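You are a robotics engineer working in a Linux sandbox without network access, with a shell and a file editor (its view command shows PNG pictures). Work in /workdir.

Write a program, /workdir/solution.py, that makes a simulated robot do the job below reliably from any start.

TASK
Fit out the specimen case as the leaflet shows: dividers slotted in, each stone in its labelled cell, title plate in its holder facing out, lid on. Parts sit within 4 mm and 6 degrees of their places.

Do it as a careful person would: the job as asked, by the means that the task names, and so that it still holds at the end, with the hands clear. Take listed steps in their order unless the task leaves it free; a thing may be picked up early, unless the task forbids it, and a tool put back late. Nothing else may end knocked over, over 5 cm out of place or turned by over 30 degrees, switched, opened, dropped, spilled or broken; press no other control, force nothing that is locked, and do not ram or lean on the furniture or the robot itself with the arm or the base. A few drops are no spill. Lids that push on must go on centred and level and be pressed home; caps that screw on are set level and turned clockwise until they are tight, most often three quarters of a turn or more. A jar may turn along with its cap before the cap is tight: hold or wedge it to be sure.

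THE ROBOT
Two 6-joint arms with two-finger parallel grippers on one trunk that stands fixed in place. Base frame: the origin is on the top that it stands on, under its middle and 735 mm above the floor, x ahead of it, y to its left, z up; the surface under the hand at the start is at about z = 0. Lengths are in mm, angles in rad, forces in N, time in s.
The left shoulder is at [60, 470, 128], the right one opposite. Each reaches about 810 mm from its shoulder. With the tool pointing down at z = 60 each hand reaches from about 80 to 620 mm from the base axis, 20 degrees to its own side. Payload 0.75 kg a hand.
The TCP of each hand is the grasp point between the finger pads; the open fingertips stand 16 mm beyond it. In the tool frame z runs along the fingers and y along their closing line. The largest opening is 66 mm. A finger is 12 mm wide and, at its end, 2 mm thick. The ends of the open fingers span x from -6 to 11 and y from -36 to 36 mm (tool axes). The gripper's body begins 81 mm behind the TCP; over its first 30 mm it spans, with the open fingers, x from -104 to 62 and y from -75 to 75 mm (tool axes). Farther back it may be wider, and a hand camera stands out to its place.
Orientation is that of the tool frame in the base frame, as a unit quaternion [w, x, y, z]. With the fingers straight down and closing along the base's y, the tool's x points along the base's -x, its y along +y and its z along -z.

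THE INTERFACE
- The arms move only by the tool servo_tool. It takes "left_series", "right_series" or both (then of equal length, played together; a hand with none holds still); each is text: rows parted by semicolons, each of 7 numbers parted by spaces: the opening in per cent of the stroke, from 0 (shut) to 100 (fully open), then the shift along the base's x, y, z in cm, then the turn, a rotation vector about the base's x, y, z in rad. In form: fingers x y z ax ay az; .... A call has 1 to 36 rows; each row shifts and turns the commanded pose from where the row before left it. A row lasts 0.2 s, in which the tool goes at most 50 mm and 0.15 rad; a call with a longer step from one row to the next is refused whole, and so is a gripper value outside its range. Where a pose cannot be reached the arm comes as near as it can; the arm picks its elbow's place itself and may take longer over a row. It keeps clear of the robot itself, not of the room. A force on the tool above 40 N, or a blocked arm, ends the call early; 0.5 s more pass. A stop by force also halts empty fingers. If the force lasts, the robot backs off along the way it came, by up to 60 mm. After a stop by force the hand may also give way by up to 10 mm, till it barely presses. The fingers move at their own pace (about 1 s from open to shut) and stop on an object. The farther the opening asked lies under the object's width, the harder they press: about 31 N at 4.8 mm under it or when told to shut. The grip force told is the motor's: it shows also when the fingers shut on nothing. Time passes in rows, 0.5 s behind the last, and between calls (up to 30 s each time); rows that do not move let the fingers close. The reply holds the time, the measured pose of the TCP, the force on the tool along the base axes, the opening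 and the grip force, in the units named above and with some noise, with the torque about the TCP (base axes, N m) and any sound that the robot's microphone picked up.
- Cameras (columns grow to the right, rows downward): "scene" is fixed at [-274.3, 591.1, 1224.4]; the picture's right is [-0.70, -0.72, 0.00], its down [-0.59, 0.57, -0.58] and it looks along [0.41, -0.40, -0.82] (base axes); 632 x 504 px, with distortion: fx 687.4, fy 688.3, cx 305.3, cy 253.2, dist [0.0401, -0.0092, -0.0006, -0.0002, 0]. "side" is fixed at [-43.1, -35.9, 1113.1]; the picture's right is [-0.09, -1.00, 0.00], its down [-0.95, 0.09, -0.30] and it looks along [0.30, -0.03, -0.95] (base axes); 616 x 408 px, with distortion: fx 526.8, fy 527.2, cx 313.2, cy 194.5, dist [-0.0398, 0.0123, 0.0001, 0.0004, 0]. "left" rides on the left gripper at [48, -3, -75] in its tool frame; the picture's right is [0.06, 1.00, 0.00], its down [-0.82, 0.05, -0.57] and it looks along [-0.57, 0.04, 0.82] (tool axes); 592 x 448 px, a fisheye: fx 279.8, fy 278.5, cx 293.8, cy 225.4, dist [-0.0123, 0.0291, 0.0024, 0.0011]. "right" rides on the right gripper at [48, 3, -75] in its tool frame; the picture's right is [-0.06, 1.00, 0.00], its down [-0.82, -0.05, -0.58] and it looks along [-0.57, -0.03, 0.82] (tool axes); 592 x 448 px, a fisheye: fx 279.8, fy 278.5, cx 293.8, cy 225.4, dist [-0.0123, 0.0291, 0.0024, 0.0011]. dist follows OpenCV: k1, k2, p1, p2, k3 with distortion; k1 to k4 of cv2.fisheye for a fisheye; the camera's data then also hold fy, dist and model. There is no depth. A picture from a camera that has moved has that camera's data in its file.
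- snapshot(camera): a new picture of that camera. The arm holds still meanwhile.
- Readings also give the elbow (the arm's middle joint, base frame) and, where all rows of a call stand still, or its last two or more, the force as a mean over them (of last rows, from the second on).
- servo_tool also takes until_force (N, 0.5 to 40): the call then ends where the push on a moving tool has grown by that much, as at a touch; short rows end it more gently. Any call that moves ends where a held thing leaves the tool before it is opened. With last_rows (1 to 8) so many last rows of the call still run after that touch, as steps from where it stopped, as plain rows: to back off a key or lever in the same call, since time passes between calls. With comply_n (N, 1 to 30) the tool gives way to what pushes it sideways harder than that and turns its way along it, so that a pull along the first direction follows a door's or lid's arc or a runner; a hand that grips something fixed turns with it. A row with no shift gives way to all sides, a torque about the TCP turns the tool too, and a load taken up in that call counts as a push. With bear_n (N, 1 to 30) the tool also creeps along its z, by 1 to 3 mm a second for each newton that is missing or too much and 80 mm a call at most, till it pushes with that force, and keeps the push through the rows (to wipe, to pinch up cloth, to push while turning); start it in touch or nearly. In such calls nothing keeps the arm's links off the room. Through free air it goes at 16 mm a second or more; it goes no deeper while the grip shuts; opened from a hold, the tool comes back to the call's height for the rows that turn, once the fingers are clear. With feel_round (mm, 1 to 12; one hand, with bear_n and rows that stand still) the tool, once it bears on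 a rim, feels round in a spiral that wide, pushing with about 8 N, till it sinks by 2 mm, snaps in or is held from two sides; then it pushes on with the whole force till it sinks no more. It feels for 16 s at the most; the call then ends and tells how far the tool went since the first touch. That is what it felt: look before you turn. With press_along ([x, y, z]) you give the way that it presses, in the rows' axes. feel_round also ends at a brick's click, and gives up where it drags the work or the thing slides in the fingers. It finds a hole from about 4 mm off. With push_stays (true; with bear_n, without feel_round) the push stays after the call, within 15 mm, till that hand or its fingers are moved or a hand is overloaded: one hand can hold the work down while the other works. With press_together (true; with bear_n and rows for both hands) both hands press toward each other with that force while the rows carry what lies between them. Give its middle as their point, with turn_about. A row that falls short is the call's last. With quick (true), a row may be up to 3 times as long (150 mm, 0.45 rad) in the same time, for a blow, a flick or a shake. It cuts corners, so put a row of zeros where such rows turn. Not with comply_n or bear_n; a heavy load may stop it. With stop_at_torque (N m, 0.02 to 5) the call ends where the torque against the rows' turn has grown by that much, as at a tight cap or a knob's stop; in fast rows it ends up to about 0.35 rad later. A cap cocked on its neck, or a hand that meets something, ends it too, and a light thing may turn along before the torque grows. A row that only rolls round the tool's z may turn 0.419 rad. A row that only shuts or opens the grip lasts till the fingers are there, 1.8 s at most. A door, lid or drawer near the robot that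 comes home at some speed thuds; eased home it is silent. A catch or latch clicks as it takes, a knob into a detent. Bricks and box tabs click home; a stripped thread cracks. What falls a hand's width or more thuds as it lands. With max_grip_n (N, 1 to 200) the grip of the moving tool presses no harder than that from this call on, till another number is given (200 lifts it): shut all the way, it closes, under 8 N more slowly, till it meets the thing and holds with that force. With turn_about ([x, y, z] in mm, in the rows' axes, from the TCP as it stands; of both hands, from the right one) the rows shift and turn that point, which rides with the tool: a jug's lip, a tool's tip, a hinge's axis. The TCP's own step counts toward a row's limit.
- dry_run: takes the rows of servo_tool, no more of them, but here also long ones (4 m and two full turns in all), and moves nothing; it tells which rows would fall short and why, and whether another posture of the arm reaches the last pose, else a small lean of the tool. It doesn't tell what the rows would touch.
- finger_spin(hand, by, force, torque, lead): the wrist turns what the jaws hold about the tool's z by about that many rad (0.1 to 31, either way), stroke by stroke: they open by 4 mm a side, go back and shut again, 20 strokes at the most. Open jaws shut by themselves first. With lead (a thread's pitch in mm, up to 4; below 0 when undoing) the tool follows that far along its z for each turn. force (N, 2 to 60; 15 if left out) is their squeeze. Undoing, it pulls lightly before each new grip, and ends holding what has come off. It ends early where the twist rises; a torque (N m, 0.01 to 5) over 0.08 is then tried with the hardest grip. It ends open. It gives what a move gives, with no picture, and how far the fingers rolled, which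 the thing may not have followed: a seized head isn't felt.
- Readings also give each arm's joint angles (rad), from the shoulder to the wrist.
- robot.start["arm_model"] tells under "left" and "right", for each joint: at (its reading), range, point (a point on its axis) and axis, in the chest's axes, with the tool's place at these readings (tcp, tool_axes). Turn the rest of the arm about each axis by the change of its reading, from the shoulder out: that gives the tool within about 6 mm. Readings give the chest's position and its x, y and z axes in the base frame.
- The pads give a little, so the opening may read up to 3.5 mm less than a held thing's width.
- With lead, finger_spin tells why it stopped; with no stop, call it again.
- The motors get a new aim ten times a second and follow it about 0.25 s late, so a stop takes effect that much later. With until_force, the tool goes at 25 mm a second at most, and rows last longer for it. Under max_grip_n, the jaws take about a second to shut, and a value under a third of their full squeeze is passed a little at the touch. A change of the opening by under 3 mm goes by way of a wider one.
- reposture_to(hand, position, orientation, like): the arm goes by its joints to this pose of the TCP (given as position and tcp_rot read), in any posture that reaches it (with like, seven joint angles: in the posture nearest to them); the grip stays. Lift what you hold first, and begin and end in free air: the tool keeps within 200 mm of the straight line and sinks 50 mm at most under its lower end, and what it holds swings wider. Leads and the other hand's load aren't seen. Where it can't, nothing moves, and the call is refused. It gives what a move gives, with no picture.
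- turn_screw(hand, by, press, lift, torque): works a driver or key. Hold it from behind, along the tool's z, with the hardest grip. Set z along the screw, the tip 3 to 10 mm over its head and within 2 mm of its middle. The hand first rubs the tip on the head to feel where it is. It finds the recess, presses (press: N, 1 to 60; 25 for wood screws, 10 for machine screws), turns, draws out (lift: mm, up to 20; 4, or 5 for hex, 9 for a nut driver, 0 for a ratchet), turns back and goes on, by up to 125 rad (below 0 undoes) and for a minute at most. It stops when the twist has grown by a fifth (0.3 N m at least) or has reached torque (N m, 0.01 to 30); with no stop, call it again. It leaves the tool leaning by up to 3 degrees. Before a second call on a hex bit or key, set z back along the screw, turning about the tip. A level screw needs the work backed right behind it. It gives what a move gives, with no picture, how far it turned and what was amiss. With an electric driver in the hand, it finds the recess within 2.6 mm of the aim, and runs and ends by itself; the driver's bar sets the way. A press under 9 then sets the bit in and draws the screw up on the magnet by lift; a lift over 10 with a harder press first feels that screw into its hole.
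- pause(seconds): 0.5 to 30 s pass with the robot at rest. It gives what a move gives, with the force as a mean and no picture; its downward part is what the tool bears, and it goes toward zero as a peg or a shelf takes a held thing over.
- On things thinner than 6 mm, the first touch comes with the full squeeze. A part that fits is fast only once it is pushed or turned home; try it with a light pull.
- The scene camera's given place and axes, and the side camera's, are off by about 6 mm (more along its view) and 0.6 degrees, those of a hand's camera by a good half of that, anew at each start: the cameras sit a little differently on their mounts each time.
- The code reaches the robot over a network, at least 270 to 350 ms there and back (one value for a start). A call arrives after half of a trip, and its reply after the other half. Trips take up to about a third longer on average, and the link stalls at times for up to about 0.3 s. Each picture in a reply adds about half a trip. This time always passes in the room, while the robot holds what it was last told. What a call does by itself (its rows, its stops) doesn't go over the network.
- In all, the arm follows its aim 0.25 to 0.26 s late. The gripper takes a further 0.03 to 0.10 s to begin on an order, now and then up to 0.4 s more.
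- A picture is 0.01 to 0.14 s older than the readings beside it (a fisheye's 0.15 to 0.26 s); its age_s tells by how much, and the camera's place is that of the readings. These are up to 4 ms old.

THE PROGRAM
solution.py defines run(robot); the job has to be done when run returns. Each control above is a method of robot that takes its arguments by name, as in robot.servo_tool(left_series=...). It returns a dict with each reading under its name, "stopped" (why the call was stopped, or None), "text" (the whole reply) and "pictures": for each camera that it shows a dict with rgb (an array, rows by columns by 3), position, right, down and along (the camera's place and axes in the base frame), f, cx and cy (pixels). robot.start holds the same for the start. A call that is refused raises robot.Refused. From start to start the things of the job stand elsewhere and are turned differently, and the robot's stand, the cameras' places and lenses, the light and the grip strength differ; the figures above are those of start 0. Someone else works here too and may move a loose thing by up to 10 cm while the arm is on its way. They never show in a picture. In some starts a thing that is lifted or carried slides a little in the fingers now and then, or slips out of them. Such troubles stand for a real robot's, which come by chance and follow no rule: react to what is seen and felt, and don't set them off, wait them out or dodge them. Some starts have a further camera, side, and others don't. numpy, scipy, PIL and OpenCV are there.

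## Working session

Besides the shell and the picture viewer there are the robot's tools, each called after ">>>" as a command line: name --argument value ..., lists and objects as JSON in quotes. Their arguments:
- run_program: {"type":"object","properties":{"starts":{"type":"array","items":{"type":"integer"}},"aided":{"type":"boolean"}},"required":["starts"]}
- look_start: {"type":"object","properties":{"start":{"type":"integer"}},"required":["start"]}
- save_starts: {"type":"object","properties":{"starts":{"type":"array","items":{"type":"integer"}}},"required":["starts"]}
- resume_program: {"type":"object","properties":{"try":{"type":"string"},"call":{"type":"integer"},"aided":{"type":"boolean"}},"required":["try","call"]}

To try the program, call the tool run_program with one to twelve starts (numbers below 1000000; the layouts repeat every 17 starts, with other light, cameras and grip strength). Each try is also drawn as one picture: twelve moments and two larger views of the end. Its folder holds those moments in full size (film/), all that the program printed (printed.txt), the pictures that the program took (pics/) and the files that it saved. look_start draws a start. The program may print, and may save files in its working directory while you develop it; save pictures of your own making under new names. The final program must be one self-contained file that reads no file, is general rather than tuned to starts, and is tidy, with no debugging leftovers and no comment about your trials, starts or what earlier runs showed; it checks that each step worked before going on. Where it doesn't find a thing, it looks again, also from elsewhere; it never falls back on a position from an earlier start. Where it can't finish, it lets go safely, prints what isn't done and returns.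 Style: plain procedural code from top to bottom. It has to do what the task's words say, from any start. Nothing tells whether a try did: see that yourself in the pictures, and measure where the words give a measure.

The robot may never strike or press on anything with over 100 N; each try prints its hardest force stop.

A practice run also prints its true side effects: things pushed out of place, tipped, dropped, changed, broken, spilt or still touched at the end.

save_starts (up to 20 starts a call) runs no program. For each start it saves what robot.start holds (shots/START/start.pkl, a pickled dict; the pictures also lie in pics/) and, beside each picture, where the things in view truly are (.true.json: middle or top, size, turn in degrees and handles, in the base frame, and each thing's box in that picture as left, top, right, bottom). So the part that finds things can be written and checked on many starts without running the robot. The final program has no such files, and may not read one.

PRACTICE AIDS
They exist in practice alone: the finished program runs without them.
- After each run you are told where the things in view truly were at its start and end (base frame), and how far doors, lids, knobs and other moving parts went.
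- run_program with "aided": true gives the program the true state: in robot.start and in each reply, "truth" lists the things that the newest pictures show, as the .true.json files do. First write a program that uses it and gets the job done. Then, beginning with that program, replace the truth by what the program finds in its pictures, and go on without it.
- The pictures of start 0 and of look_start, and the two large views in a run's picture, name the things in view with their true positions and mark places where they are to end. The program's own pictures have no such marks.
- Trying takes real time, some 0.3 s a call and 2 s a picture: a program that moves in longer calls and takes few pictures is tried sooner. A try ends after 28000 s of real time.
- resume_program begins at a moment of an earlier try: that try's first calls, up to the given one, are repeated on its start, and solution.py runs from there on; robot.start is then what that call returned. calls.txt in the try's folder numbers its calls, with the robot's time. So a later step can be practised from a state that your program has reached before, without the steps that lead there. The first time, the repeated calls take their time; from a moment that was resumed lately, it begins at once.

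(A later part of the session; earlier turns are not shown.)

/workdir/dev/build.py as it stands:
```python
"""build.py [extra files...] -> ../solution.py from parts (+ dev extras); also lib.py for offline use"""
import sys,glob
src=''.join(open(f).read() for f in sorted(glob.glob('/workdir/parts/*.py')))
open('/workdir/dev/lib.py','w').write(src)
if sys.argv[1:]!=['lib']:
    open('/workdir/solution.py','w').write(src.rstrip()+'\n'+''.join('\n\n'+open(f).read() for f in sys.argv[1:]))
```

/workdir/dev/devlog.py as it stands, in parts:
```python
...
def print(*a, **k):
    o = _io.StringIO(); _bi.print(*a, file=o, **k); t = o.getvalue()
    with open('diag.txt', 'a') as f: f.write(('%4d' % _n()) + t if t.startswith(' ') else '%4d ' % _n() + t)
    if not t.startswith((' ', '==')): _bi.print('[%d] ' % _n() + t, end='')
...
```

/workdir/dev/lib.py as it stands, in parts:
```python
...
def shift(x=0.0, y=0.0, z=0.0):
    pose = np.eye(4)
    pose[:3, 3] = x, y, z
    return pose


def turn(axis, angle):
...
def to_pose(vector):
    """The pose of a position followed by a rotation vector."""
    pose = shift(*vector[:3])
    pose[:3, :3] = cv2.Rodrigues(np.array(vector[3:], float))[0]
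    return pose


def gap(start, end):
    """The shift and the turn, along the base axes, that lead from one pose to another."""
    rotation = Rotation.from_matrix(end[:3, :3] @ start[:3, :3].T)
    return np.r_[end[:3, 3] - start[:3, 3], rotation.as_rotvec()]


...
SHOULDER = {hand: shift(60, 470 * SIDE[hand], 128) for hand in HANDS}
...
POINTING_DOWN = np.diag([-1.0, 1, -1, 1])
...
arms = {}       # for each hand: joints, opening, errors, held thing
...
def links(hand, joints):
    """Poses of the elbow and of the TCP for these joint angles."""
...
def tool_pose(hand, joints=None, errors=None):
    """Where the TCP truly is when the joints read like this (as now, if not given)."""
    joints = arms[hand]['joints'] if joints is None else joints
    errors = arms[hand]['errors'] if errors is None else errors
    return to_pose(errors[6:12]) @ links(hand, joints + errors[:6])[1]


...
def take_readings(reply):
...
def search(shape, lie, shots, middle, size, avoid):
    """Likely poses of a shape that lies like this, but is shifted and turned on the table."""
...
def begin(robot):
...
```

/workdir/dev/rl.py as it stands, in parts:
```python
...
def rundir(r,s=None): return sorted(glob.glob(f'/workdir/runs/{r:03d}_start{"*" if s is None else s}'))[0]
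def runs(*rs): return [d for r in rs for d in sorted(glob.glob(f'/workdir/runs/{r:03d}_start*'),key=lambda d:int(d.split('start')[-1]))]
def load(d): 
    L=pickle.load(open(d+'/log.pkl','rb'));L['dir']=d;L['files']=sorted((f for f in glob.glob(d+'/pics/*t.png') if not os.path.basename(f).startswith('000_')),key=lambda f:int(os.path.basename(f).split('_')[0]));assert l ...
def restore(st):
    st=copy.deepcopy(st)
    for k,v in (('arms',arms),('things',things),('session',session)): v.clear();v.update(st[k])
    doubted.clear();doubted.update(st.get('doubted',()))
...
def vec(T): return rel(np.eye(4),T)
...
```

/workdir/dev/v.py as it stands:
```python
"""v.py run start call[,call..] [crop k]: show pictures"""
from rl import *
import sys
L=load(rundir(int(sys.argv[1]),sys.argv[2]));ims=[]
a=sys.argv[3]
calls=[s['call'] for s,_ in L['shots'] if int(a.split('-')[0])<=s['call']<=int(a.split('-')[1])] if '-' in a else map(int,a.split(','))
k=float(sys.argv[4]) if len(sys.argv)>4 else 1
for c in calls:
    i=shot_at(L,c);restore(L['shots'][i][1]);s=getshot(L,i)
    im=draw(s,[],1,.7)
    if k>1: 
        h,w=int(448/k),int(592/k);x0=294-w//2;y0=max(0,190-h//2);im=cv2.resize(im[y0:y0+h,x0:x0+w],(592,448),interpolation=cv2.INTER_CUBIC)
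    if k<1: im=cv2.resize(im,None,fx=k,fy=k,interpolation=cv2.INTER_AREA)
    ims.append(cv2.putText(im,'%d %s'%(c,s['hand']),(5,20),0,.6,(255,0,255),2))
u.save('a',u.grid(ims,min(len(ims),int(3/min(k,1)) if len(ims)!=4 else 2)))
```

```bash
cd /workdir/dev && export OMP_NUM_THREADS=1; cat > q1.py <<'E'
from rl import *
import sys
L=load(rundir(int(sys.argv[1]),sys.argv[2]));a,b=map(int,sys.argv[3].split('-'))
i=[k for k,(s,_) in enumerate(L['shots']) if s['call']<=a][-1];restore(L['shots'][i][1])
for c in range(a,b+1):
    n,k,r=L['calls'][c-1]
    if n=='snapshot': print(c,'snap',k);continue
    take_readings(r);h='left' if 'left_series' in k else 'right'
    print(c,h,len(k[h+'_series'].split(';')),'T',vec(tool_pose(h)@POINTING_DOWN).round(1),'q',arms[h]['joints'],'w',r[h+'_gripper_width'],'F',r[h+'_wrist_force'],r['stopped'] or '')
E
python q1.py 12 13 334-345; python q1.py 12 11 158-167; grep -n -A12 "^ 33[0-9]" ../runs/012_start13/diag.txt | head -30; python v.py 12 13 334-350
```

```text
334 right 17 T [ 171.1 -354.7   89.7   -0.    -0.2  120.1] q [ 0.81 -0.57  2.56 -0.01  1.15 -1.26] w 50.6 F [4.2, 3.2, 1.5] 
335 snap {'camera': 'right'}
336 right 9 T [ 170.3 -357.    90.9    0.    -0.2  105.4] q [ 0.81 -0.59  2.56 -0.01  1.16 -1.01] w 48.8 F [2.4, 0.8, 0.7] 
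337 right 11 T [ 169.4 -357.9   60.2    0.1   -0.   104.8] q [ 0.8  -0.52  2.64 -0.01  1.02 -1.01] w 48.8 F [1.0, -0.7, 3.7] 
338 right 7 T [ 169.3 -358.1   59.8    0.1   -0.   104.8] q [ 0.8  -0.52  2.64 -0.01  1.02 -1.01] w 48.8 F [1.2, -0.7, 4.1] 
339 right 7 T [ 169.  -358.6   59.6    0.1    0.2  104.8] q [ 0.8  -0.52  2.64 -0.01  1.02 -1.01] w 48.8 F [-1.5, 0.2, 0.9] 
340 right 7 T [ 168.9 -358.7   59.6    0.1    0.2  104.8] q [ 0.8  -0.52  2.64 -0.01  1.02 -1.01] w 48.8 F [-0.5, 0.2, 2.5] 
341 right 4 T [ 168.7 -359.2   58.5   -0.     0.6  104.7] q [ 0.81 -0.51  2.64 -0.02  1.02 -1.  ] w 0.0 F [2.0, 0.9, 0.6] 
342 right 4 T [ 168.3 -358.9   58.4    0.1    0.6  104.9] q [ 0.81 -0.51  2.64 -0.02  1.02 -1.  ] w 38.1 F [0.5, 4.6, 0.1] 
343 right 9 T [ 167.1 -360.8   87.9    0.2    1.1  105.1] q [ 0.8  -0.58  2.57 -0.02  1.17 -1.01] w 38.1 F [-0.6, -0.8, 1.5] 
344 right 17 T [ 107.1 -298.5  207.1  -34.7    0.4  176.6] q [ 1.74 -0.61  2.23 -0.4   1.59 -1.38] w 66.0 F [0.1, 1.4, 0.5] 
345 snap {'camera': 'right'}
158 left 4 T [338.4 112.1  45.6   0.3 -25.6  -0.7] q [-1.08  0.34  1.81  0.55  0.87 -1.43] w 17.2 F [1.1, -2.3, 0.7] 
159 left 9 T [338.4 112.4  91.2   0.4 -25.7  -0.4] q [-1.08  0.27  1.75  0.5   0.98 -1.35] w 17.2 F [1.1, -1.4, -2.0] 
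160 snap {'camera': 'right'}
161 right 15 T [ 478.5 -317.4   89.9   15.8  -16.    88.2] q [ 0.25  0.32  1.66  0.27  1.1  -1.47] w 23.8 F [6.6, 0.7, 0.5] 
162 snap {'camera': 'right'}
163 right 9 T [ 479.4 -316.8   34.6   15.4  -15.9   88.2] q [ 0.25  0.4   1.73  0.3   0.95 -1.53] w 23.8 F [5.2, 0.9, -0.8] 
164 right 4 T [ 477.3 -315.7   34.7   15.7  -15.7   88.8] q [ 0.26  0.4   1.73  0.3   0.96 -1.54] w 23.8 F [-2.3, -1.3, -1.4] 
165 right 4 T [ 478.1 -315.8   34.8   15.6  -15.8   88.7] q [ 0.26  0.4   1.73  0.3   0.95 -1.54] w 12.8 F [4.6, 0.9, 0.5] 
166 right 4 T [ 478.  -316.1   34.7   15.4  -15.7   88.8] q [ 0.26  0.4   1.73  0.29  0.95 -1.54] w 21.8 F [2.9, 0.4, -1.1] 
167 right 11 T [ 477.3 -316.4   91.6   15.5  -15.5   88.8] q [ 0.26  0.31  1.66  0.26  1.11 -1.46] w 21.8 F [-2.8, -0.9, -1.5] 
190: 330   at [-0.9 -1.7 -0.7 -0.2  0.2 -0.4] 1.0
191: 333   aligned 0.83 [ 0.1  0.2 -0.1 -0.  -0.1 -0. ]
192: 333 == [333] quartz crystal  (cpu 55)
193: 333   options [(9.3, 'right', True)]
194: 335   confirm jasper 0.8
195: 335   options [(9.3, 'right', True)]
196: 337   [337] right hand out of reach, approached as far as the arm can: row 4 (row 4: the arm would meet the robot's body; short by 4.0 mm and 0.0 rad)
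197: 338   [338] right hand out of reach, approached as far as the arm can: row 1 (row 1: the arm would meet the robot's body; short by 10.0 mm and 0.017 rad)
198: 339   [339] right hand out of reach, approached as far as the arm can: row 1 (row 1: the arm would meet the robot's body; short by 10.0 mm and 0.017 rad)
199- 340   [340] right hand out of reach, approached as far as the arm can: row 1 (row 1: the arm would meet the robot's body; short by 10.0 mm and 0.017 rad)
200- 341   grip right jasper 29.0 0.0
201- 342 jasper: the fingers did not close on the jasper
202- 355   jasper 0.4 next 8.0/0.0 [ 173. -359.   12.]
203- 355   options [(9.3, 'right', True)]
204- 357   confirm jasper 0.7
205- 357   options [(9.3, 'right', True)]
206- 359   [359] right hand out of reach, approached as far as the arm can: row 4 (row 4: the arm would meet the robot's body; short by 6.0 mm and 0.0 rad)
207- 360   [360] right hand out of reach, approached as far as the arm can: row 1 (row 1: the arm would meet the robot's body; short by 6.0 mm and 0.017 rad)
208- 361   [361] right hand out of reach, approached as far as the arm can: row 1 (row 1: the arm would meet the robot's body; short by 10.0 mm and 0.017 rad)
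209- 362   [362] right hand out of reach, approached as far as the arm can: row 1 (row 1: the arm would meet the robot's body; short by 10.0 mm and 0.017 rad)
210- 363   grip right jasper 29.0 0.0
```

View /workdir/v/a.png

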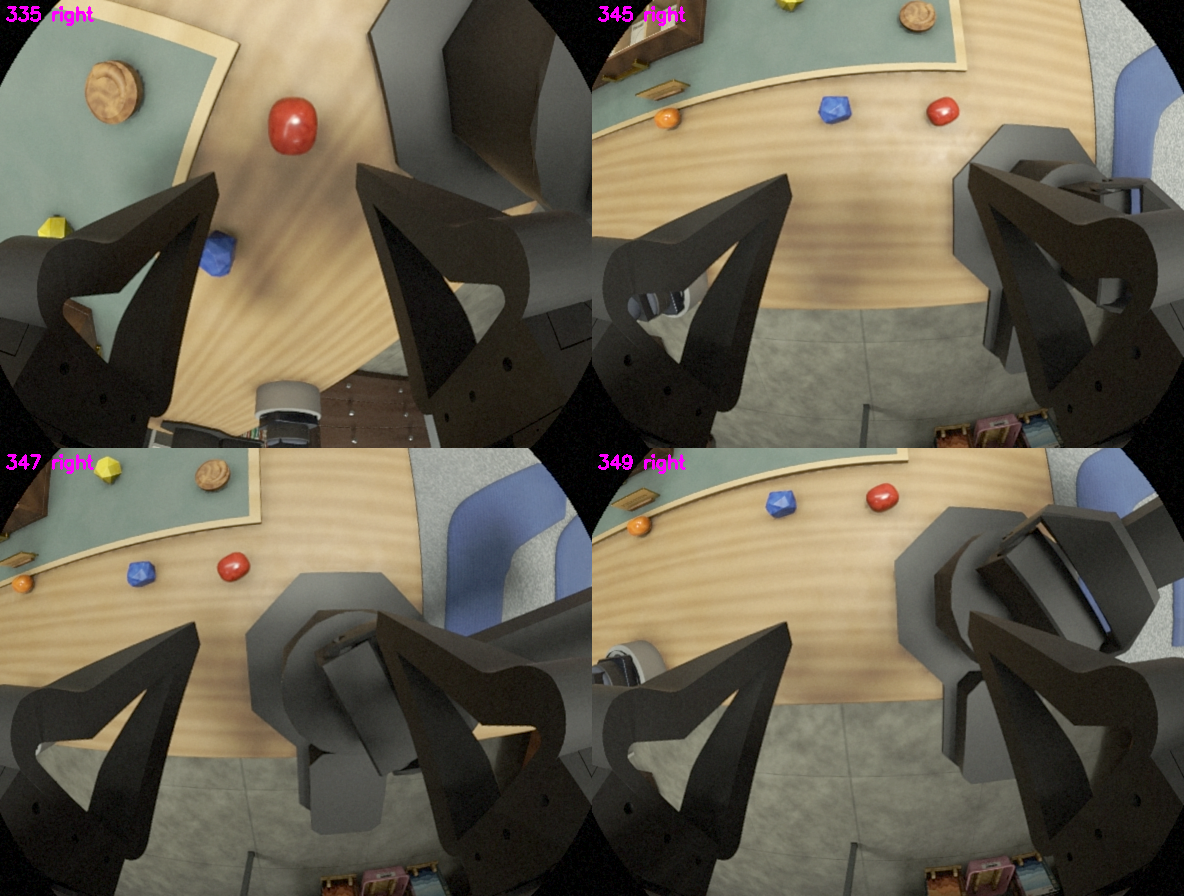

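```bash
cd /workdir/dev && export OMP_NUM_THREADS=1; cat > q2.py <<'E'
from rl import *
import re,collections
cnt=collections.Counter()
for d in runs(11,12):
    L=load(d);restore(L['shots'][-1][1]);last=-9
    for c,(n,k,r) in enumerate(L['calls'],1):
        t=r.get('text','')
        m=re.search(r'(left|right) hand out of reach.*',t)
        if m:
            why=re.sub(r'[-\d.]+','',m.group(0))[50:110];cnt[why]+=1
            if c-last>3:
                take_readings(r);h=m.group(1);q=arms[h]['joints']
                T=links(h,q)[1];
                print(d[-8:],c,h,'T',T[:3,3].round(),'q',q,m.group(0)[52:150])
            last=c
print(cnt)
E
python q2.py | cut -c1-220 | awk 'NR%1==0' | head -90
```

```text
2_start3 308 right T [ 209. -448.   42.] q [ 0.23 -0.64  2.8  -0.08  0.83  0.34] m can: row 6 (row 6: the arm would meet the robot's body; short by 7.0 mm and 0.0 rad)
2_start3 327 right T [ 184. -443.   94.] q [ 0.19 -0.53  2.54  0.01  1.35 -0.1 ] m can: row 22 (row 22: the arm would meet the robot's body; short by 5.0 mm and 0.035 rad)
2_start3 344 right T [ 184. -439.   97.] q [ 0.26 -0.53  2.53 -0.01  1.36 -0.2 ] m can: row 9 (row 9: the arm would meet the robot's body; short by 4.0 mm and 0.07 rad)
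2_start3 366 right T [ 180. -440.   92.] q [ 0.2  -0.54  2.56  0.03  1.35 -0.01] m can: row 2 (row 2: the arm would meet the robot's body; short by 1.0 mm and 0.07 rad)
2_start3 381 right T [ 182. -441.   99.] q [ 0.24 -0.54  2.53 -0.    1.38 -0.17] m can: row 11 (row 11: the arm would meet the robot's body; short by 4.0 mm and 0.087 rad)
2_start3 399 right T [ 192. -458.   95.] q [ 0.12 -0.51  2.53 -0.02  1.35 -0.25] m can: row 24 (row 24: the arm would meet the robot's body; short by 7.0 mm and 0.052 rad)
2_start3 417 right T [ 191. -442.   95.] q [ 0.24 -0.51  2.52 -0.02  1.35 -0.25] m can: row 19 (row 19: the arm would meet the robot's body; short by 5.0 mm and 0.052 rad)
2_start3 439 right T [ 190. -446.   96.] q [ 0.21 -0.52  2.53 -0.02  1.35 -0.24] m can: row 21 (row 21: the arm would meet the robot's body; short by 8.0 mm and 0.07 rad)
2_start6 424 right T [ 119. -324.   49.] q [ 1.15 -0.49  2.67  0.04  0.96 -1.35] m can: row 6 (row 6: the arm would meet the robot's body; short by 10.0 mm and 0.0 rad)
2_start6 447 right T [ 119. -322.   47.] q [ 1.16 -0.48  2.67  0.03  0.95 -1.35] m can: row 6 (row 6: the arm would meet the robot's body; short by 9.0 mm and 0.0 rad)
2_start6 477 right T [ 118. -325.   53.] q [ 1.15 -0.51  2.67  0.04  0.98 -1.35] m can: row 5 (row 5: the arm would meet the robot's body; short by 6.0 mm and 0.0 rad)
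2_start6 501 right T [ 118. -324.   48.] q [ 1.15 -0.49  2.68  0.04  0.95 -1.61] m can: row 5 (row 5: the arm would meet the robot's body; short by 4.0 mm and 0.0 rad)
2_start6 526 right T [ 120. -323.   48.] q [ 1.15 -0.48  2.67  0.04  0.95 -1.35] m can: row 6 (row 6: the arm would meet the robot's body; short by 11.0 mm and 0.0 rad)
2_start6 548 right T [ 118. -323.   46.] q [ 1.15 -0.48  2.68  0.04  0.94 -1.22] m can: row 6 (row 6: the arm would meet the robot's body; short by 10.0 mm and 0.0 rad)
2_start6 576 right T [ 119. -324.   47.] q [ 1.15 -0.49  2.68  0.04  0.95 -1.35] m can: row 6 (row 6: the arm would meet the robot's body; short by 11.0 mm and 0.0 rad)
2_start6 603 right T [ 120. -323.   47.] q [ 1.15 -0.48  2.67  0.04  0.95 -1.62] m can: row 6 (row 6: the arm would meet the robot's body; short by 11.0 mm and 0.0 rad)
_start11 429 right T [ 162. -359.   82.] q [ 0.96 -0.62  2.63 -0.11  1.12  1.21] m can: row 2 (row 2: the arm would meet the robot's body; short by 5.0 mm and 0.0 rad)
_start11 448 right T [ 164. -356.   93.] q [ 0.97 -0.63  2.59 -0.11  1.16  1.36] m can: row 10 (row 10: the arm would meet the robot's body; short by 5.0 mm and 0.017 rad)
_start11 473 right T [ 162. -357.   78.] q [ 0.96 -0.61  2.63 -0.11  1.1   1.22] m can: row 3 (row 3: the arm would meet the robot's body; short by 12.0 mm and 0.0 rad)
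_start11 496 right T [ 162. -359.   82.] q [ 0.97 -0.62  2.63 -0.12  1.12  1.22] m can: row 2 (row 2: the arm would meet the robot's body; short by 4.0 mm and 0.0 rad)
_start11 519 right T [ 166. -361.   93.] q [ 0.92 -0.63  2.59 -0.1   1.17  1.19] m can: row 6 (row 6: the arm would meet the robot's body; short by 4.0 mm and 0.017 rad)
_start11 540 right T [ 165. -357.   92.] q [ 0.95 -0.62  2.59 -0.11  1.16  1.33] m can: row 6 (row 6: the arm would meet the robot's body; short by 5.0 mm and 0.017 rad)
_start11 564 right T [ 166. -359.   94.] q [ 0.93 -0.62  2.58 -0.1   1.18  1.32] m can: row 6 (row 6: the arm would meet the robot's body; short by 7.0 mm and 0.017 rad)
_start11 588 right T [ 165. -357.   95.] q [ 0.95 -0.63  2.59 -0.11  1.17  1.33] m can: row 6 (row 6: the arm would meet the robot's body; short by 6.0 mm and 0.017 rad)
_start12 214 right T [ 186. -436.   93.] q [ 0.31 -0.52  2.54 -0.03  1.34 -0.16] m can: row 1 (row 1: the arm would meet the robot's body; short by 3.0 mm and 0.035 rad)
_start12 227 right T [ 182. -437.  100.] q [ 0.31 -0.56  2.54 -0.03  1.37 -0.13] m can: row 8 (row 8: the arm would meet the robot's body; short by 10.0 mm and 0.035 rad)
_start12 241 right T [ 182. -439.   99.] q [ 0.27 -0.55  2.54 -0.01  1.37 -0.06] m can: row 6 (row 6: the arm would meet the robot's body; short by 9.0 mm and 0.035 rad)
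_start12 256 right T [ 183. -440.  101.] q [ 0.15 -0.57  2.54  0.06  1.37  0.29] m can: row 6 (row 6: the arm would meet the robot's body; short by 13.0 mm and 0.017 rad)
_start12 274 right T [ 186. -440.   84.] q [ 0.25 -0.51  2.57 -0.01  1.29 -0.07] m can: row 2 (row 2: the arm would meet the robot's body; short by 7.0 mm and 0.0 rad)
_start12 287 right T [ 183. -438.   98.] q [ 0.27 -0.55  2.54 -0.01  1.37 -0.06] m can: row 6 (row 6: the arm would meet the robot's body; short by 9.0 mm and 0.035 rad)
_start12 301 right T [ 182. -441.  100.] q [ 0.17 -0.56  2.54  0.04  1.38  0.19] m can: row 6 (row 6: the arm would meet the robot's body; short by 9.0 mm and 0.017 rad)
_start12 316 right T [ 184. -437.   98.] q [ 0.28 -0.54  2.53 -0.01  1.36 -0.06] m can: row 6 (row 6: the arm would meet the robot's body; short by 8.0 mm and 0.017 rad)
_start12 340 right T [ 142. -367.   90.] q [ 0.99 -0.52  2.55 -0.07  1.32 -0.33] m can: row 1 (row 1: the arm would meet the robot's body; short by 3.0 mm and 0.017 rad)
_start12 354 right T [ 143. -373.   95.] q [ 0.93 -0.55  2.55 -0.05  1.34 -0.26] m can: row 23 (row 23: the arm would meet the robot's body; short by 3.0 mm and 0.105 rad)
_start12 370 right T [ 141. -372.   94.] q [ 0.95 -0.56  2.56 -0.05  1.34 -0.26] m can: row 23 (row 23: the arm would meet the robot's body; short by 2.0 mm and 0.087 rad)
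_start12 386 right T [ 142. -371.   93.] q [ 0.97 -0.55  2.56 -0.06  1.33 -0.29] m can: row 23 (row 23: the arm would meet the robot's body; short by 2.0 mm and 0.07 rad)
_start13 337 right T [ 172. -357.   62.] q [ 0.8  -0.52  2.64 -0.01  1.02 -1.01] m can: row 4 (row 4: the arm would meet the robot's body; short by 4.0 mm and 0.0 rad)
_start13 359 right T [ 173. -358.   63.] q [ 0.8  -0.52  2.64 -0.02  1.02 -1.01] m can: row 4 (row 4: the arm would meet the robot's body; short by 6.0 mm and 0.0 rad)
_start13 378 right T [ 173. -358.   66.] q [ 0.8  -0.53  2.63 -0.02  1.04 -1.14] m can: row 4 (row 4: the arm would meet the robot's body; short by 9.0 mm and 0.0 rad)
_start13 396 right T [ 173. -357.   66.] q [ 0.8  -0.52  2.63 -0.02  1.04 -1.28] m can: row 4 (row 4: the arm would meet the robot's body; short by 8.0 mm and 0.0 rad)
_start13 414 right T [ 174. -358.   61.] q [ 0.79 -0.51  2.64 -0.02  1.02 -1.01] m can: row 4 (row 4: the arm would meet the robot's body; short by 4.0 mm and 0.0 rad)
_start13 430 right T [ 175. -357.   63.] q [ 0.79 -0.52  2.63 -0.01  1.02 -1.28] m can: row 4 (row 4: the arm would meet the robot's body; short by 5.0 mm and 0.0 rad)
_start13 449 right T [ 173. -358.   64.] q [ 0.8  -0.52  2.63 -0.01  1.03 -1.15] m can: row 4 (row 4: the arm would meet the robot's body; short by 6.0 mm and 0.0 rad)
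_start13 466 right T [ 174. -358.   64.] q [ 0.8  -0.52  2.63 -0.02  1.03 -1.13] m can: row 4 (row 4: the arm would meet the robot's body; short by 9.0 mm and 0.0 rad)
_start16 225 right T [ 148. -350.   70.] q [ 0.93 -0.6   2.65  0.    1.07  0.62] m can: row 3 (row 3: the arm would meet the robot's body; short by 4.0 mm and 0.0 rad)
_start16 258 right T [ 148. -351.   71.] q [ 0.93 -0.6   2.65  0.    1.08  0.62] m can: row 3 (row 3: the arm would meet the robot's body; short by 5.0 mm and 0.0 rad)
_start16 287 right T [ 187. -521.  104.] q [-0.47 -0.68  2.57  0.06  1.28  0.72] m can: row 24 (row 24: the arm would meet the robot's body; short by 5.0 mm and 0.052 rad)
_start16 304 right T [ 192. -525.  104.] q [-0.47 -0.65  2.56  0.06  1.26  0.78] m can: row 25 (row 25: the arm would meet the robot's body; short by 14.0 mm and 0.105 rad)
_start16 331 right T [ 148. -351.   71.] q [ 0.93 -0.61  2.65  0.    1.08  0.62] m can: row 3 (row 3: the arm would meet the robot's body; short by 5.0 mm and 0.0 rad)
_start16 361 right T [ 150. -351.   69.] q [ 0.92 -0.6   2.66  0.    1.07  0.61] m can: row 3 (row 3: the arm would meet the robot's body; short by 4.0 mm and 0.0 rad)
_start16 387 right T [ 149. -351.   68.] q [ 0.93 -0.59  2.66  0.    1.06  0.61] m can: row 4 (row 4: the arm would meet the robot's body; short by 10.0 mm and 0.0 rad)
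_start16 416 right T [ 150. -350.   67.] q [ 0.92 -0.59  2.66  0.    1.05  0.61] m can: row 4 (row 4: the arm would meet the robot's body; short by 10.0 mm and 0.0 rad)
Counter({"arm can: row  (row : the arm would meet the robot's body; sh": 228})
```

```bash
cd /workdir/dev && export OMP_NUM_THREADS=1; python v.py 12 11 162,174 1.5
```

```text
Traceback (most recent call last):
  File "/workdir/dev/v.py", line 9, in <module>
    i=shot_at(L,c);restore(L['shots'][i][1]);s=getshot(L,i)
  File "/workdir/dev/rl.py", line 15, in shot_at
    def shot_at(L,call): return [i for i,(s,_) in enumerate(L['shots']) if s['call']==call][0]
                                ~~~~~~~~~~~~~~~~~~~~~~~~~~~~~~~~~~~~~~~~~~~~~~~~~~~~~~~~~~~^^^
IndexError: list index out of range
```

View /workdir/v/a.png

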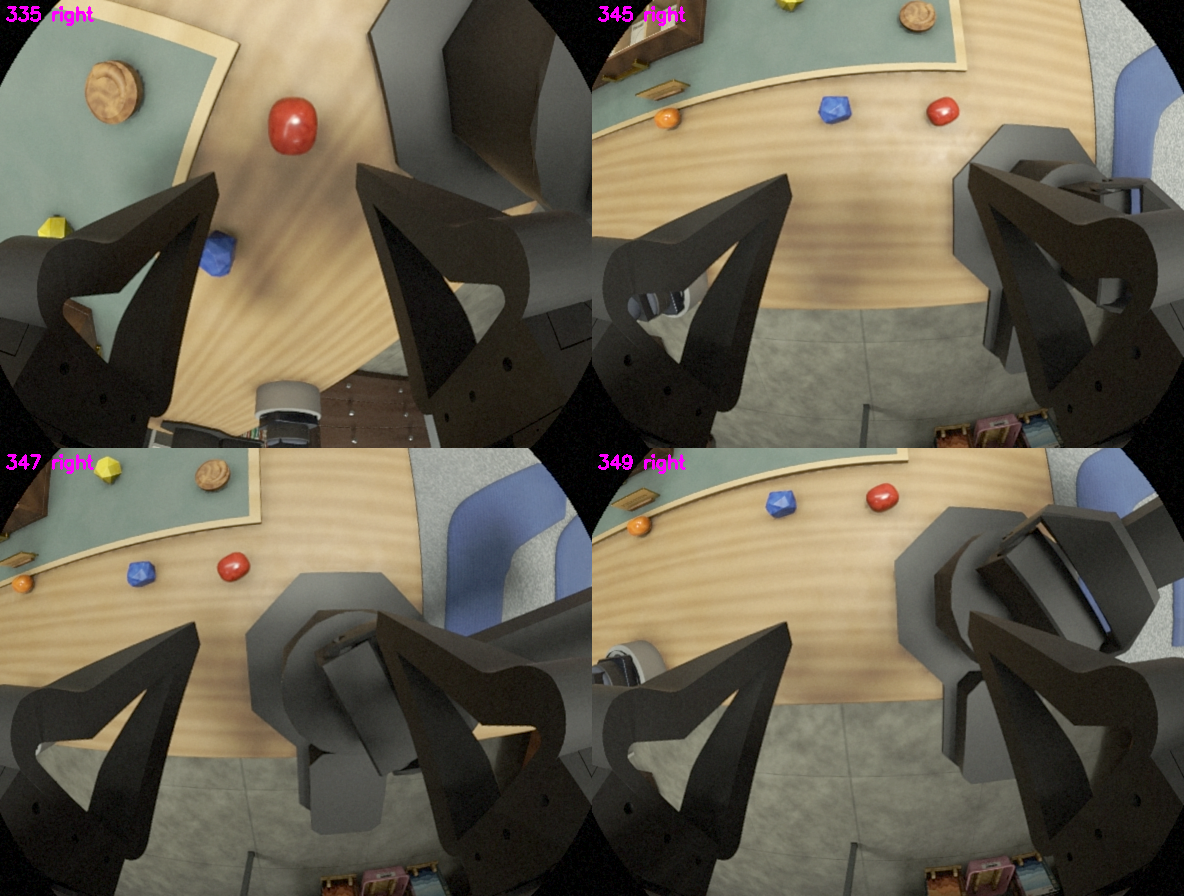

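```bash
cd /workdir/dev && export OMP_NUM_THREADS=1; python v.py 12 11 162-176 1.3; cat mini.py | head -60
```

```text
import numpy as np, pickle, time
from scipy.spatial.transform import Rotation as Rot
R0=np.diag([-1.,1,-1])
def rz(a): return Rot.from_rotvec([0,0,np.radians(a)]).as_matrix()
def ry(a): return Rot.from_rotvec([0,np.radians(a),0]).as_matrix()
def rx(a): return Rot.from_rotvec([np.radians(a),0,0]).as_matrix()
def ori(yaw,tilt=0): return rz(yaw)@ry(tilt)@R0
def quat(q): return Rot.from_quat([q[1],q[2],q[3],q[0]]).as_matrix()
S={}
def init(robot):
    S['robot']=robot; S['log']=[]; S['last']=robot.start
    for h in ('left','right'):
        S[h]=dict(p=np.array(robot.start[h+'_position']),R=quat(robot.start[h+'_tcp_rot']),g=100)
    S['log'].append(dict(kind='start',r=robot.start))
def rows_to(h,p,R,g=None,v=40,w=0.14):
    s=S[h]; p=np.array(p,float); g=s['g'] if g is None else g
    d=p-s['p']; rv=Rot.from_matrix(R@s['R'].T).as_rotvec()
    n=int(max(1,np.ceil(np.linalg.norm(d)/v),np.ceil(np.linalg.norm(rv)/w)))
    s['p']=p;s['R']=R;s['g']=g
    return [[g,*(d/n/10),*(rv/n)]]*n
def send(h,rows,**k):
    for i in range(0,len(rows),36):
        r=S['robot'].servo_tool(**{h+'_series':';'.join(' '.join('%.5f'%x for x in row) for row in rows[i:i+36])},**k)
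    S['last']=r
    S['log'].append(dict(kind='move',h=h,p=S[h]['p'].copy(),R=S[h]['R'].copy(),r={k:v for k,v in r.items() if k!='truth'}))
    if r['stopped']: print('STOP',r['stopped'])
    return r
def go(h,p,R,g=None,**k):
    r=send(h,rows_to(h,p,R,g)+[[S[h]['g'],0,0,0,0,0,0]]*2,**k)
    e=np.array(r[h+'_position'])-p
    print(h,np.round(p),'err',np.round(e,1),np.round(np.degrees(Rot.from_matrix(quat(r[h+'_tcp_rot'])@R.T).as_rotvec()),1))
    return r
def snap(c,tag=''):
    r=S['robot'].snapshot(camera=c)
    S['log'].append(dict(kind='pic',c=c,tag=tag,pic=r['pictures'][c],r={k:v for k,v in S['last'].items() if k not in('truth','pictures')},truth=r.get('truth')))
def done(): pickle.dump(S['log'],open('log.pkl','wb'))
```

View /workdir/v/a.png

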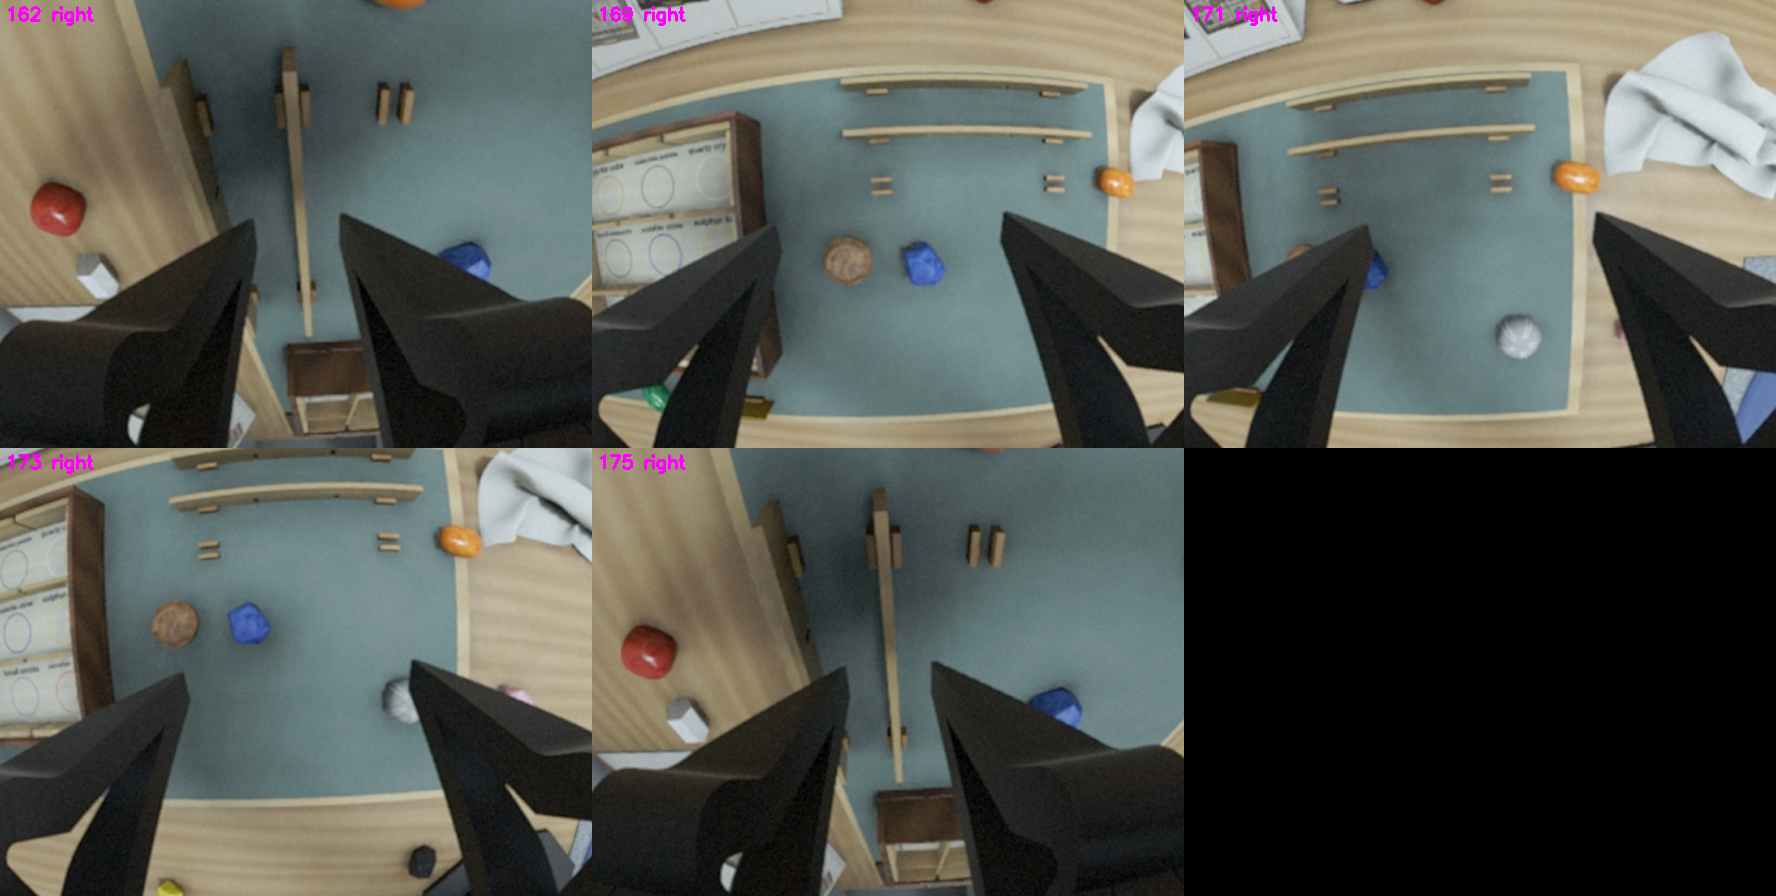

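```bash
cd /workdir/dev && export OMP_NUM_THREADS=1; cat > x4.py <<'E'
import pickle
def run(robot):
    begin(robot)
    hand='right'
    rng=np.random.default_rng(int(abs(robot.start['left_position'][0])*10))
    w,x,y,z=robot.start[hand+'_tcp_rot']
    T0=to_pose(np.r_[robot.start[hand+'_position'],Rotation.from_quat([x,y,z,w]).as_rotvec()])
    out=[]
    for i in range(450):
        az=rng.uniform(-0.7,1.7); zz=rng.choice([rng.uniform(10,40),rng.uniform(10,160)])
        roll=rng.uniform(-2.7,2.7); tilt=rng.choice([0,rng.uniform(-0.7,0.7)]); side=rng.choice([0,0,rng.uniform(-0.3,0.3)])
        op=rng.choice([0,75,100])
        d=np.array([np.cos(az),np.sin(az),0])
        T=shift(*(SHOULDER[hand][:3,3]*[1,1,0]+d*270+(0,0,zz)))@turn('z',az+roll)@turn('y',tilt)@turn('x',side)@POINTING_DOWN
        M=shift(*(SHOULDER[hand][:3,3]*[1,1,0]+d*300+(0,0,130)))@turn('z',az)@POINTING_DOWN
        steps=[gap(T0,M),gap(M,T)]+[np.r_[-6*d,0,0,0]]*34
        rows='; '.join(' '.join('%.5f'%v for v in (op,*s[:3]/10,*s[3:])) for s in steps)
        try: r=robot.dry_run(right_series=rows)
        except robot.Refused as e: print('refused',e); continue
        out.append((T,d,op,r['text']))
        if i<3: print({k:v for k,v in r.items() if k!='pictures'})
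    pickle.dump(out,open('probe.pkl','wb'))
E
python build.py x4.py
```

```text
(no output)
```

>>> run_program --starts '[0,1]'

```text
start 0: the program ran to its end; ended at 136 s after 450 calls; force stops 0; side effects: none; picture: runs/013_start0/film.png
truly, at the start (base frame, mm): specimen case middle [397.0, 0.0, 35.0], turned -90.0 degrees; short divider middle [520.0, -300.0, 22.0], turned -90.0 degrees; short divider middle [480.0, -300.0, 22.0], turned -90.0 degrees; short divider middle [440.0, -300.0, 22.0], turned -90.0 degrees; long divider middle [250.0, 295.0, 22.0], turned -90.0 degrees; long divider middle [305.0, 295.0, 22.0], turned -90.0 degrees; amethyst cluster middle [227.0, -268.0, 23.0], turned -27.0 degrees; pyrite cube middle [429.0, -516.0, 13.0], turned -108.0 degrees; malachite pebble middle [393.0, -181.0, 20.0], turned 89.0 degrees; quartz crystal middle [171.0, -3.0, 10.0], turned -170.0 degrees; jasper pebble middle [296.0, -396.0, 21.0], turned -148.0 degrees; fossil ammonite middle [242.0, -517.0, 8.0], turned -178.0 degrees; sodalite stone middle [378.0, -260.0, 22.0], turned -168.0 degrees; sulphur lump middle [235.0, 1.0, 22.0], turned -3.0 degrees; obsidian stone middle [130.0, -205.0, 11.0], turned -28.0 degrees; rose quartz middle [115.0, -344.0, 13.0], turned 49.0 degrees
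truly, at the end (base frame, mm): specimen case middle [397.0, 0.0, 35.0], turned -90.0 degrees; short divider middle [520.0, -300.0, 22.0], turned -90.0 degrees; short divider middle [480.0, -300.0, 22.0], turned -90.0 degrees; short divider middle [440.0, -300.0, 22.0], turned -90.0 degrees; long divider middle [250.0, 295.0, 22.0], turned -90.0 degrees; long divider middle [305.0, 295.0, 22.0], turned -90.0 degrees; amethyst cluster middle [227.0, -268.0, 23.0], turned -27.0 degrees; pyrite cube middle [429.0, -516.0, 13.0], turned -108.0 degrees; malachite pebble middle [393.0, -181.0, 20.0], turned 89.0 degrees; quartz crystal middle [171.0, -3.0, 10.0], turned -170.0 degrees; jasper pebble middle [296.0, -396.0, 21.0], turned -148.0 degrees; fossil ammonite middle [242.0, -517.0, 8.0], turned -178.0 degrees; sodalite stone middle [378.0, -260.0, 22.0], turned -168.0 degrees; sulphur lump middle [235.0, 1.0, 22.0], turned -3.0 degrees; obsidian stone middle [130.0, -205.0, 11.0], turned -28.0 degrees; rose quartz middle [115.0, -344.0, 13.0], turned 49.0 degrees
{'stopped': None, 'text': 'every row is in reach', 'every row is in reach': ''}
{'stopped': None, 'text': "right hand would fall short: row 26, 27, 28, 29, 30, 31, 32, 33, 34, 35, 36 (row 26: the arm would meet the robot's body; short by 6.0 mm and 0.0 rad; no clear posture reaches the last pose from here)", 'right hand would fall short': "row 26, 27, 28, 29, 30, 31, 32, 33, 34, 35, 36 (row 26: the arm would meet the robot's body; short by 6.0 mm and 0.0 rad; no clear posture reaches the last pose from here)"}
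{'stopped': None, 'text': "right hand would fall short: row 18, 19, 20, 21, 22, 23, 24, 25, 26, 27, 28, 29, 30, 31, 32, 33, 34, 35, 36 (row 18: the arm would meet the robot's body; short by 4.0 mm and 0.0 rad; no clear posture reaches the last pose from here)", 'right hand would fall short': "row 18, 19, 20, 21, 22, 23, 24, 25, 26, 27, 28, 29, 30, 31, 32, 33, 34, 35, 36 (row 18: the arm would meet the robot's body; short by 4.0 mm and 0.0 rad; no clear posture reaches the last pose from here)"}

start 1: the program ran to its end; ended at 156 s after 450 calls; force stops 0; side effects: none; picture: runs/013_start1/film.png
truly, at the start (base frame, mm): specimen case middle [397.0, 50.0, 35.0], turned -90.0 degrees; short divider middle [520.0, -250.0, 22.0], turned -90.0 degrees; short divider middle [480.0, -250.0, 22.0], turned -90.0 degrees; short divider middle [440.0, -250.0, 22.0], turned -90.0 degrees; long divider middle [250.0, 345.0, 22.0], turned -90.0 degrees; long divider middle [305.0, 345.0, 22.0], turned -90.0 degrees; amethyst cluster middle [573.0, -294.0, 14.0], turned 139.0 degrees; pyrite cube middle [306.0, -255.0, 22.0], turned -120.0 degrees; malachite pebble middle [179.0, 126.0, 10.0], turned 82.0 degrees; quartz crystal middle [263.0, -443.0, 10.0], turned 85.0 degrees; jasper pebble middle [364.0, -307.0, 21.0], turned -89.0 degrees; fossil ammonite middle [147.0, -172.0, 8.0], turned 36.0 degrees; sodalite stone middle [378.0, -210.0, 22.0], turned -168.0 degrees; sulphur lump middle [275.0, -121.0, 22.0], turned -79.0 degrees; obsidian stone middle [280.0, -200.0, 20.0], turned -75.0 degrees; rose quartz middle [90.0, -306.0, 13.0], turned -56.0 degrees
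truly, at the end (base frame, mm): specimen case middle [397.0, 50.0, 35.0], turned -90.0 degrees; short divider middle [520.0, -250.0, 22.0], turned -90.0 degrees; short divider middle [480.0, -250.0, 22.0], turned -90.0 degrees; short divider middle [440.0, -250.0, 22.0], turned -90.0 degrees; long divider middle [250.0, 345.0, 22.0], turned -90.0 degrees; long divider middle [305.0, 345.0, 22.0], turned -90.0 degrees; amethyst cluster middle [573.0, -294.0, 14.0], turned 139.0 degrees; pyrite cube middle [306.0, -255.0, 22.0], turned -120.0 degrees; malachite pebble middle [179.0, 126.0, 10.0], turned 82.0 degrees; quartz crystal middle [263.0, -443.0, 10.0], turned 85.0 degrees; jasper pebble middle [364.0, -307.0, 21.0], turned -89.0 degrees; fossil ammonite middle [147.0, -172.0, 8.0], turned 36.0 degrees; sodalite stone middle [378.0, -210.0, 22.0], turned -168.0 degrees; sulphur lump middle [275.0, -121.0, 22.0], turned -79.0 degrees; obsidian stone middle [280.0, -200.0, 20.0], turned -75.0 degrees; rose quartz middle [90.0, -306.0, 13.0], turned -56.0 degrees
{'stopped': None, 'text': "right hand would fall short: row 16, 17, 18, 19, 20, 21, 22, 23, 24, 25, 26, 27, 28, 29, 30, 31, 32, 33, 34, 35, 36 (row 16: the arm would meet the robot's body; short by 5.0 mm and 0.0 rad; no clear posture reaches the last pose from here)", 'right hand would fall short': "row 16, 17, 18, 19, 20, 21, 22, 23, 24, 25, 26, 27, 28, 29, 30, 31, 32, 33, 34, 35, 36 (row 16: the arm would meet the robot's body; short by 5.0 mm and 0.0 rad; no clear posture reaches the last pose from here)"}
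{'stopped': None, 'text': "right hand would fall short: row 22, 23, 24, 25, 26, 27, 28, 29, 30, 31, 32, 33, 34, 35, 36 (row 22: the arm would meet the robot's body; short by 7.0 mm and 0.0 rad; no clear posture reaches the last pose from here)", 'right hand would fall short': "row 22, 23, 24, 25, 26, 27, 28, 29, 30, 31, 32, 33, 34, 35, 36 (row 22: the arm would meet the robot's body; short by 7.0 mm and 0.0 rad; no clear posture reaches the last pose from here)"}
{'stopped': None, 'text': "right hand would fall short: row 31, 32, 33, 34, 35, 36 (row 31: the arm would meet the robot's body; short by 4.0 mm and 0.0 rad; no clear posture reaches the last pose from here; it does with the tool turned by [-0.349, 0.297, -0.244] rad about the base axes)", 'right hand would fall short': "row 31, 32, 33, 34, 35, 36 (row 31: the arm would meet the robot's body; short by 4.0 mm and 0.0 rad; no clear posture reaches the last pose from here; it does with the tool turned by [-0.349, 0.297, -0.244] rad about the base axes)"}
```

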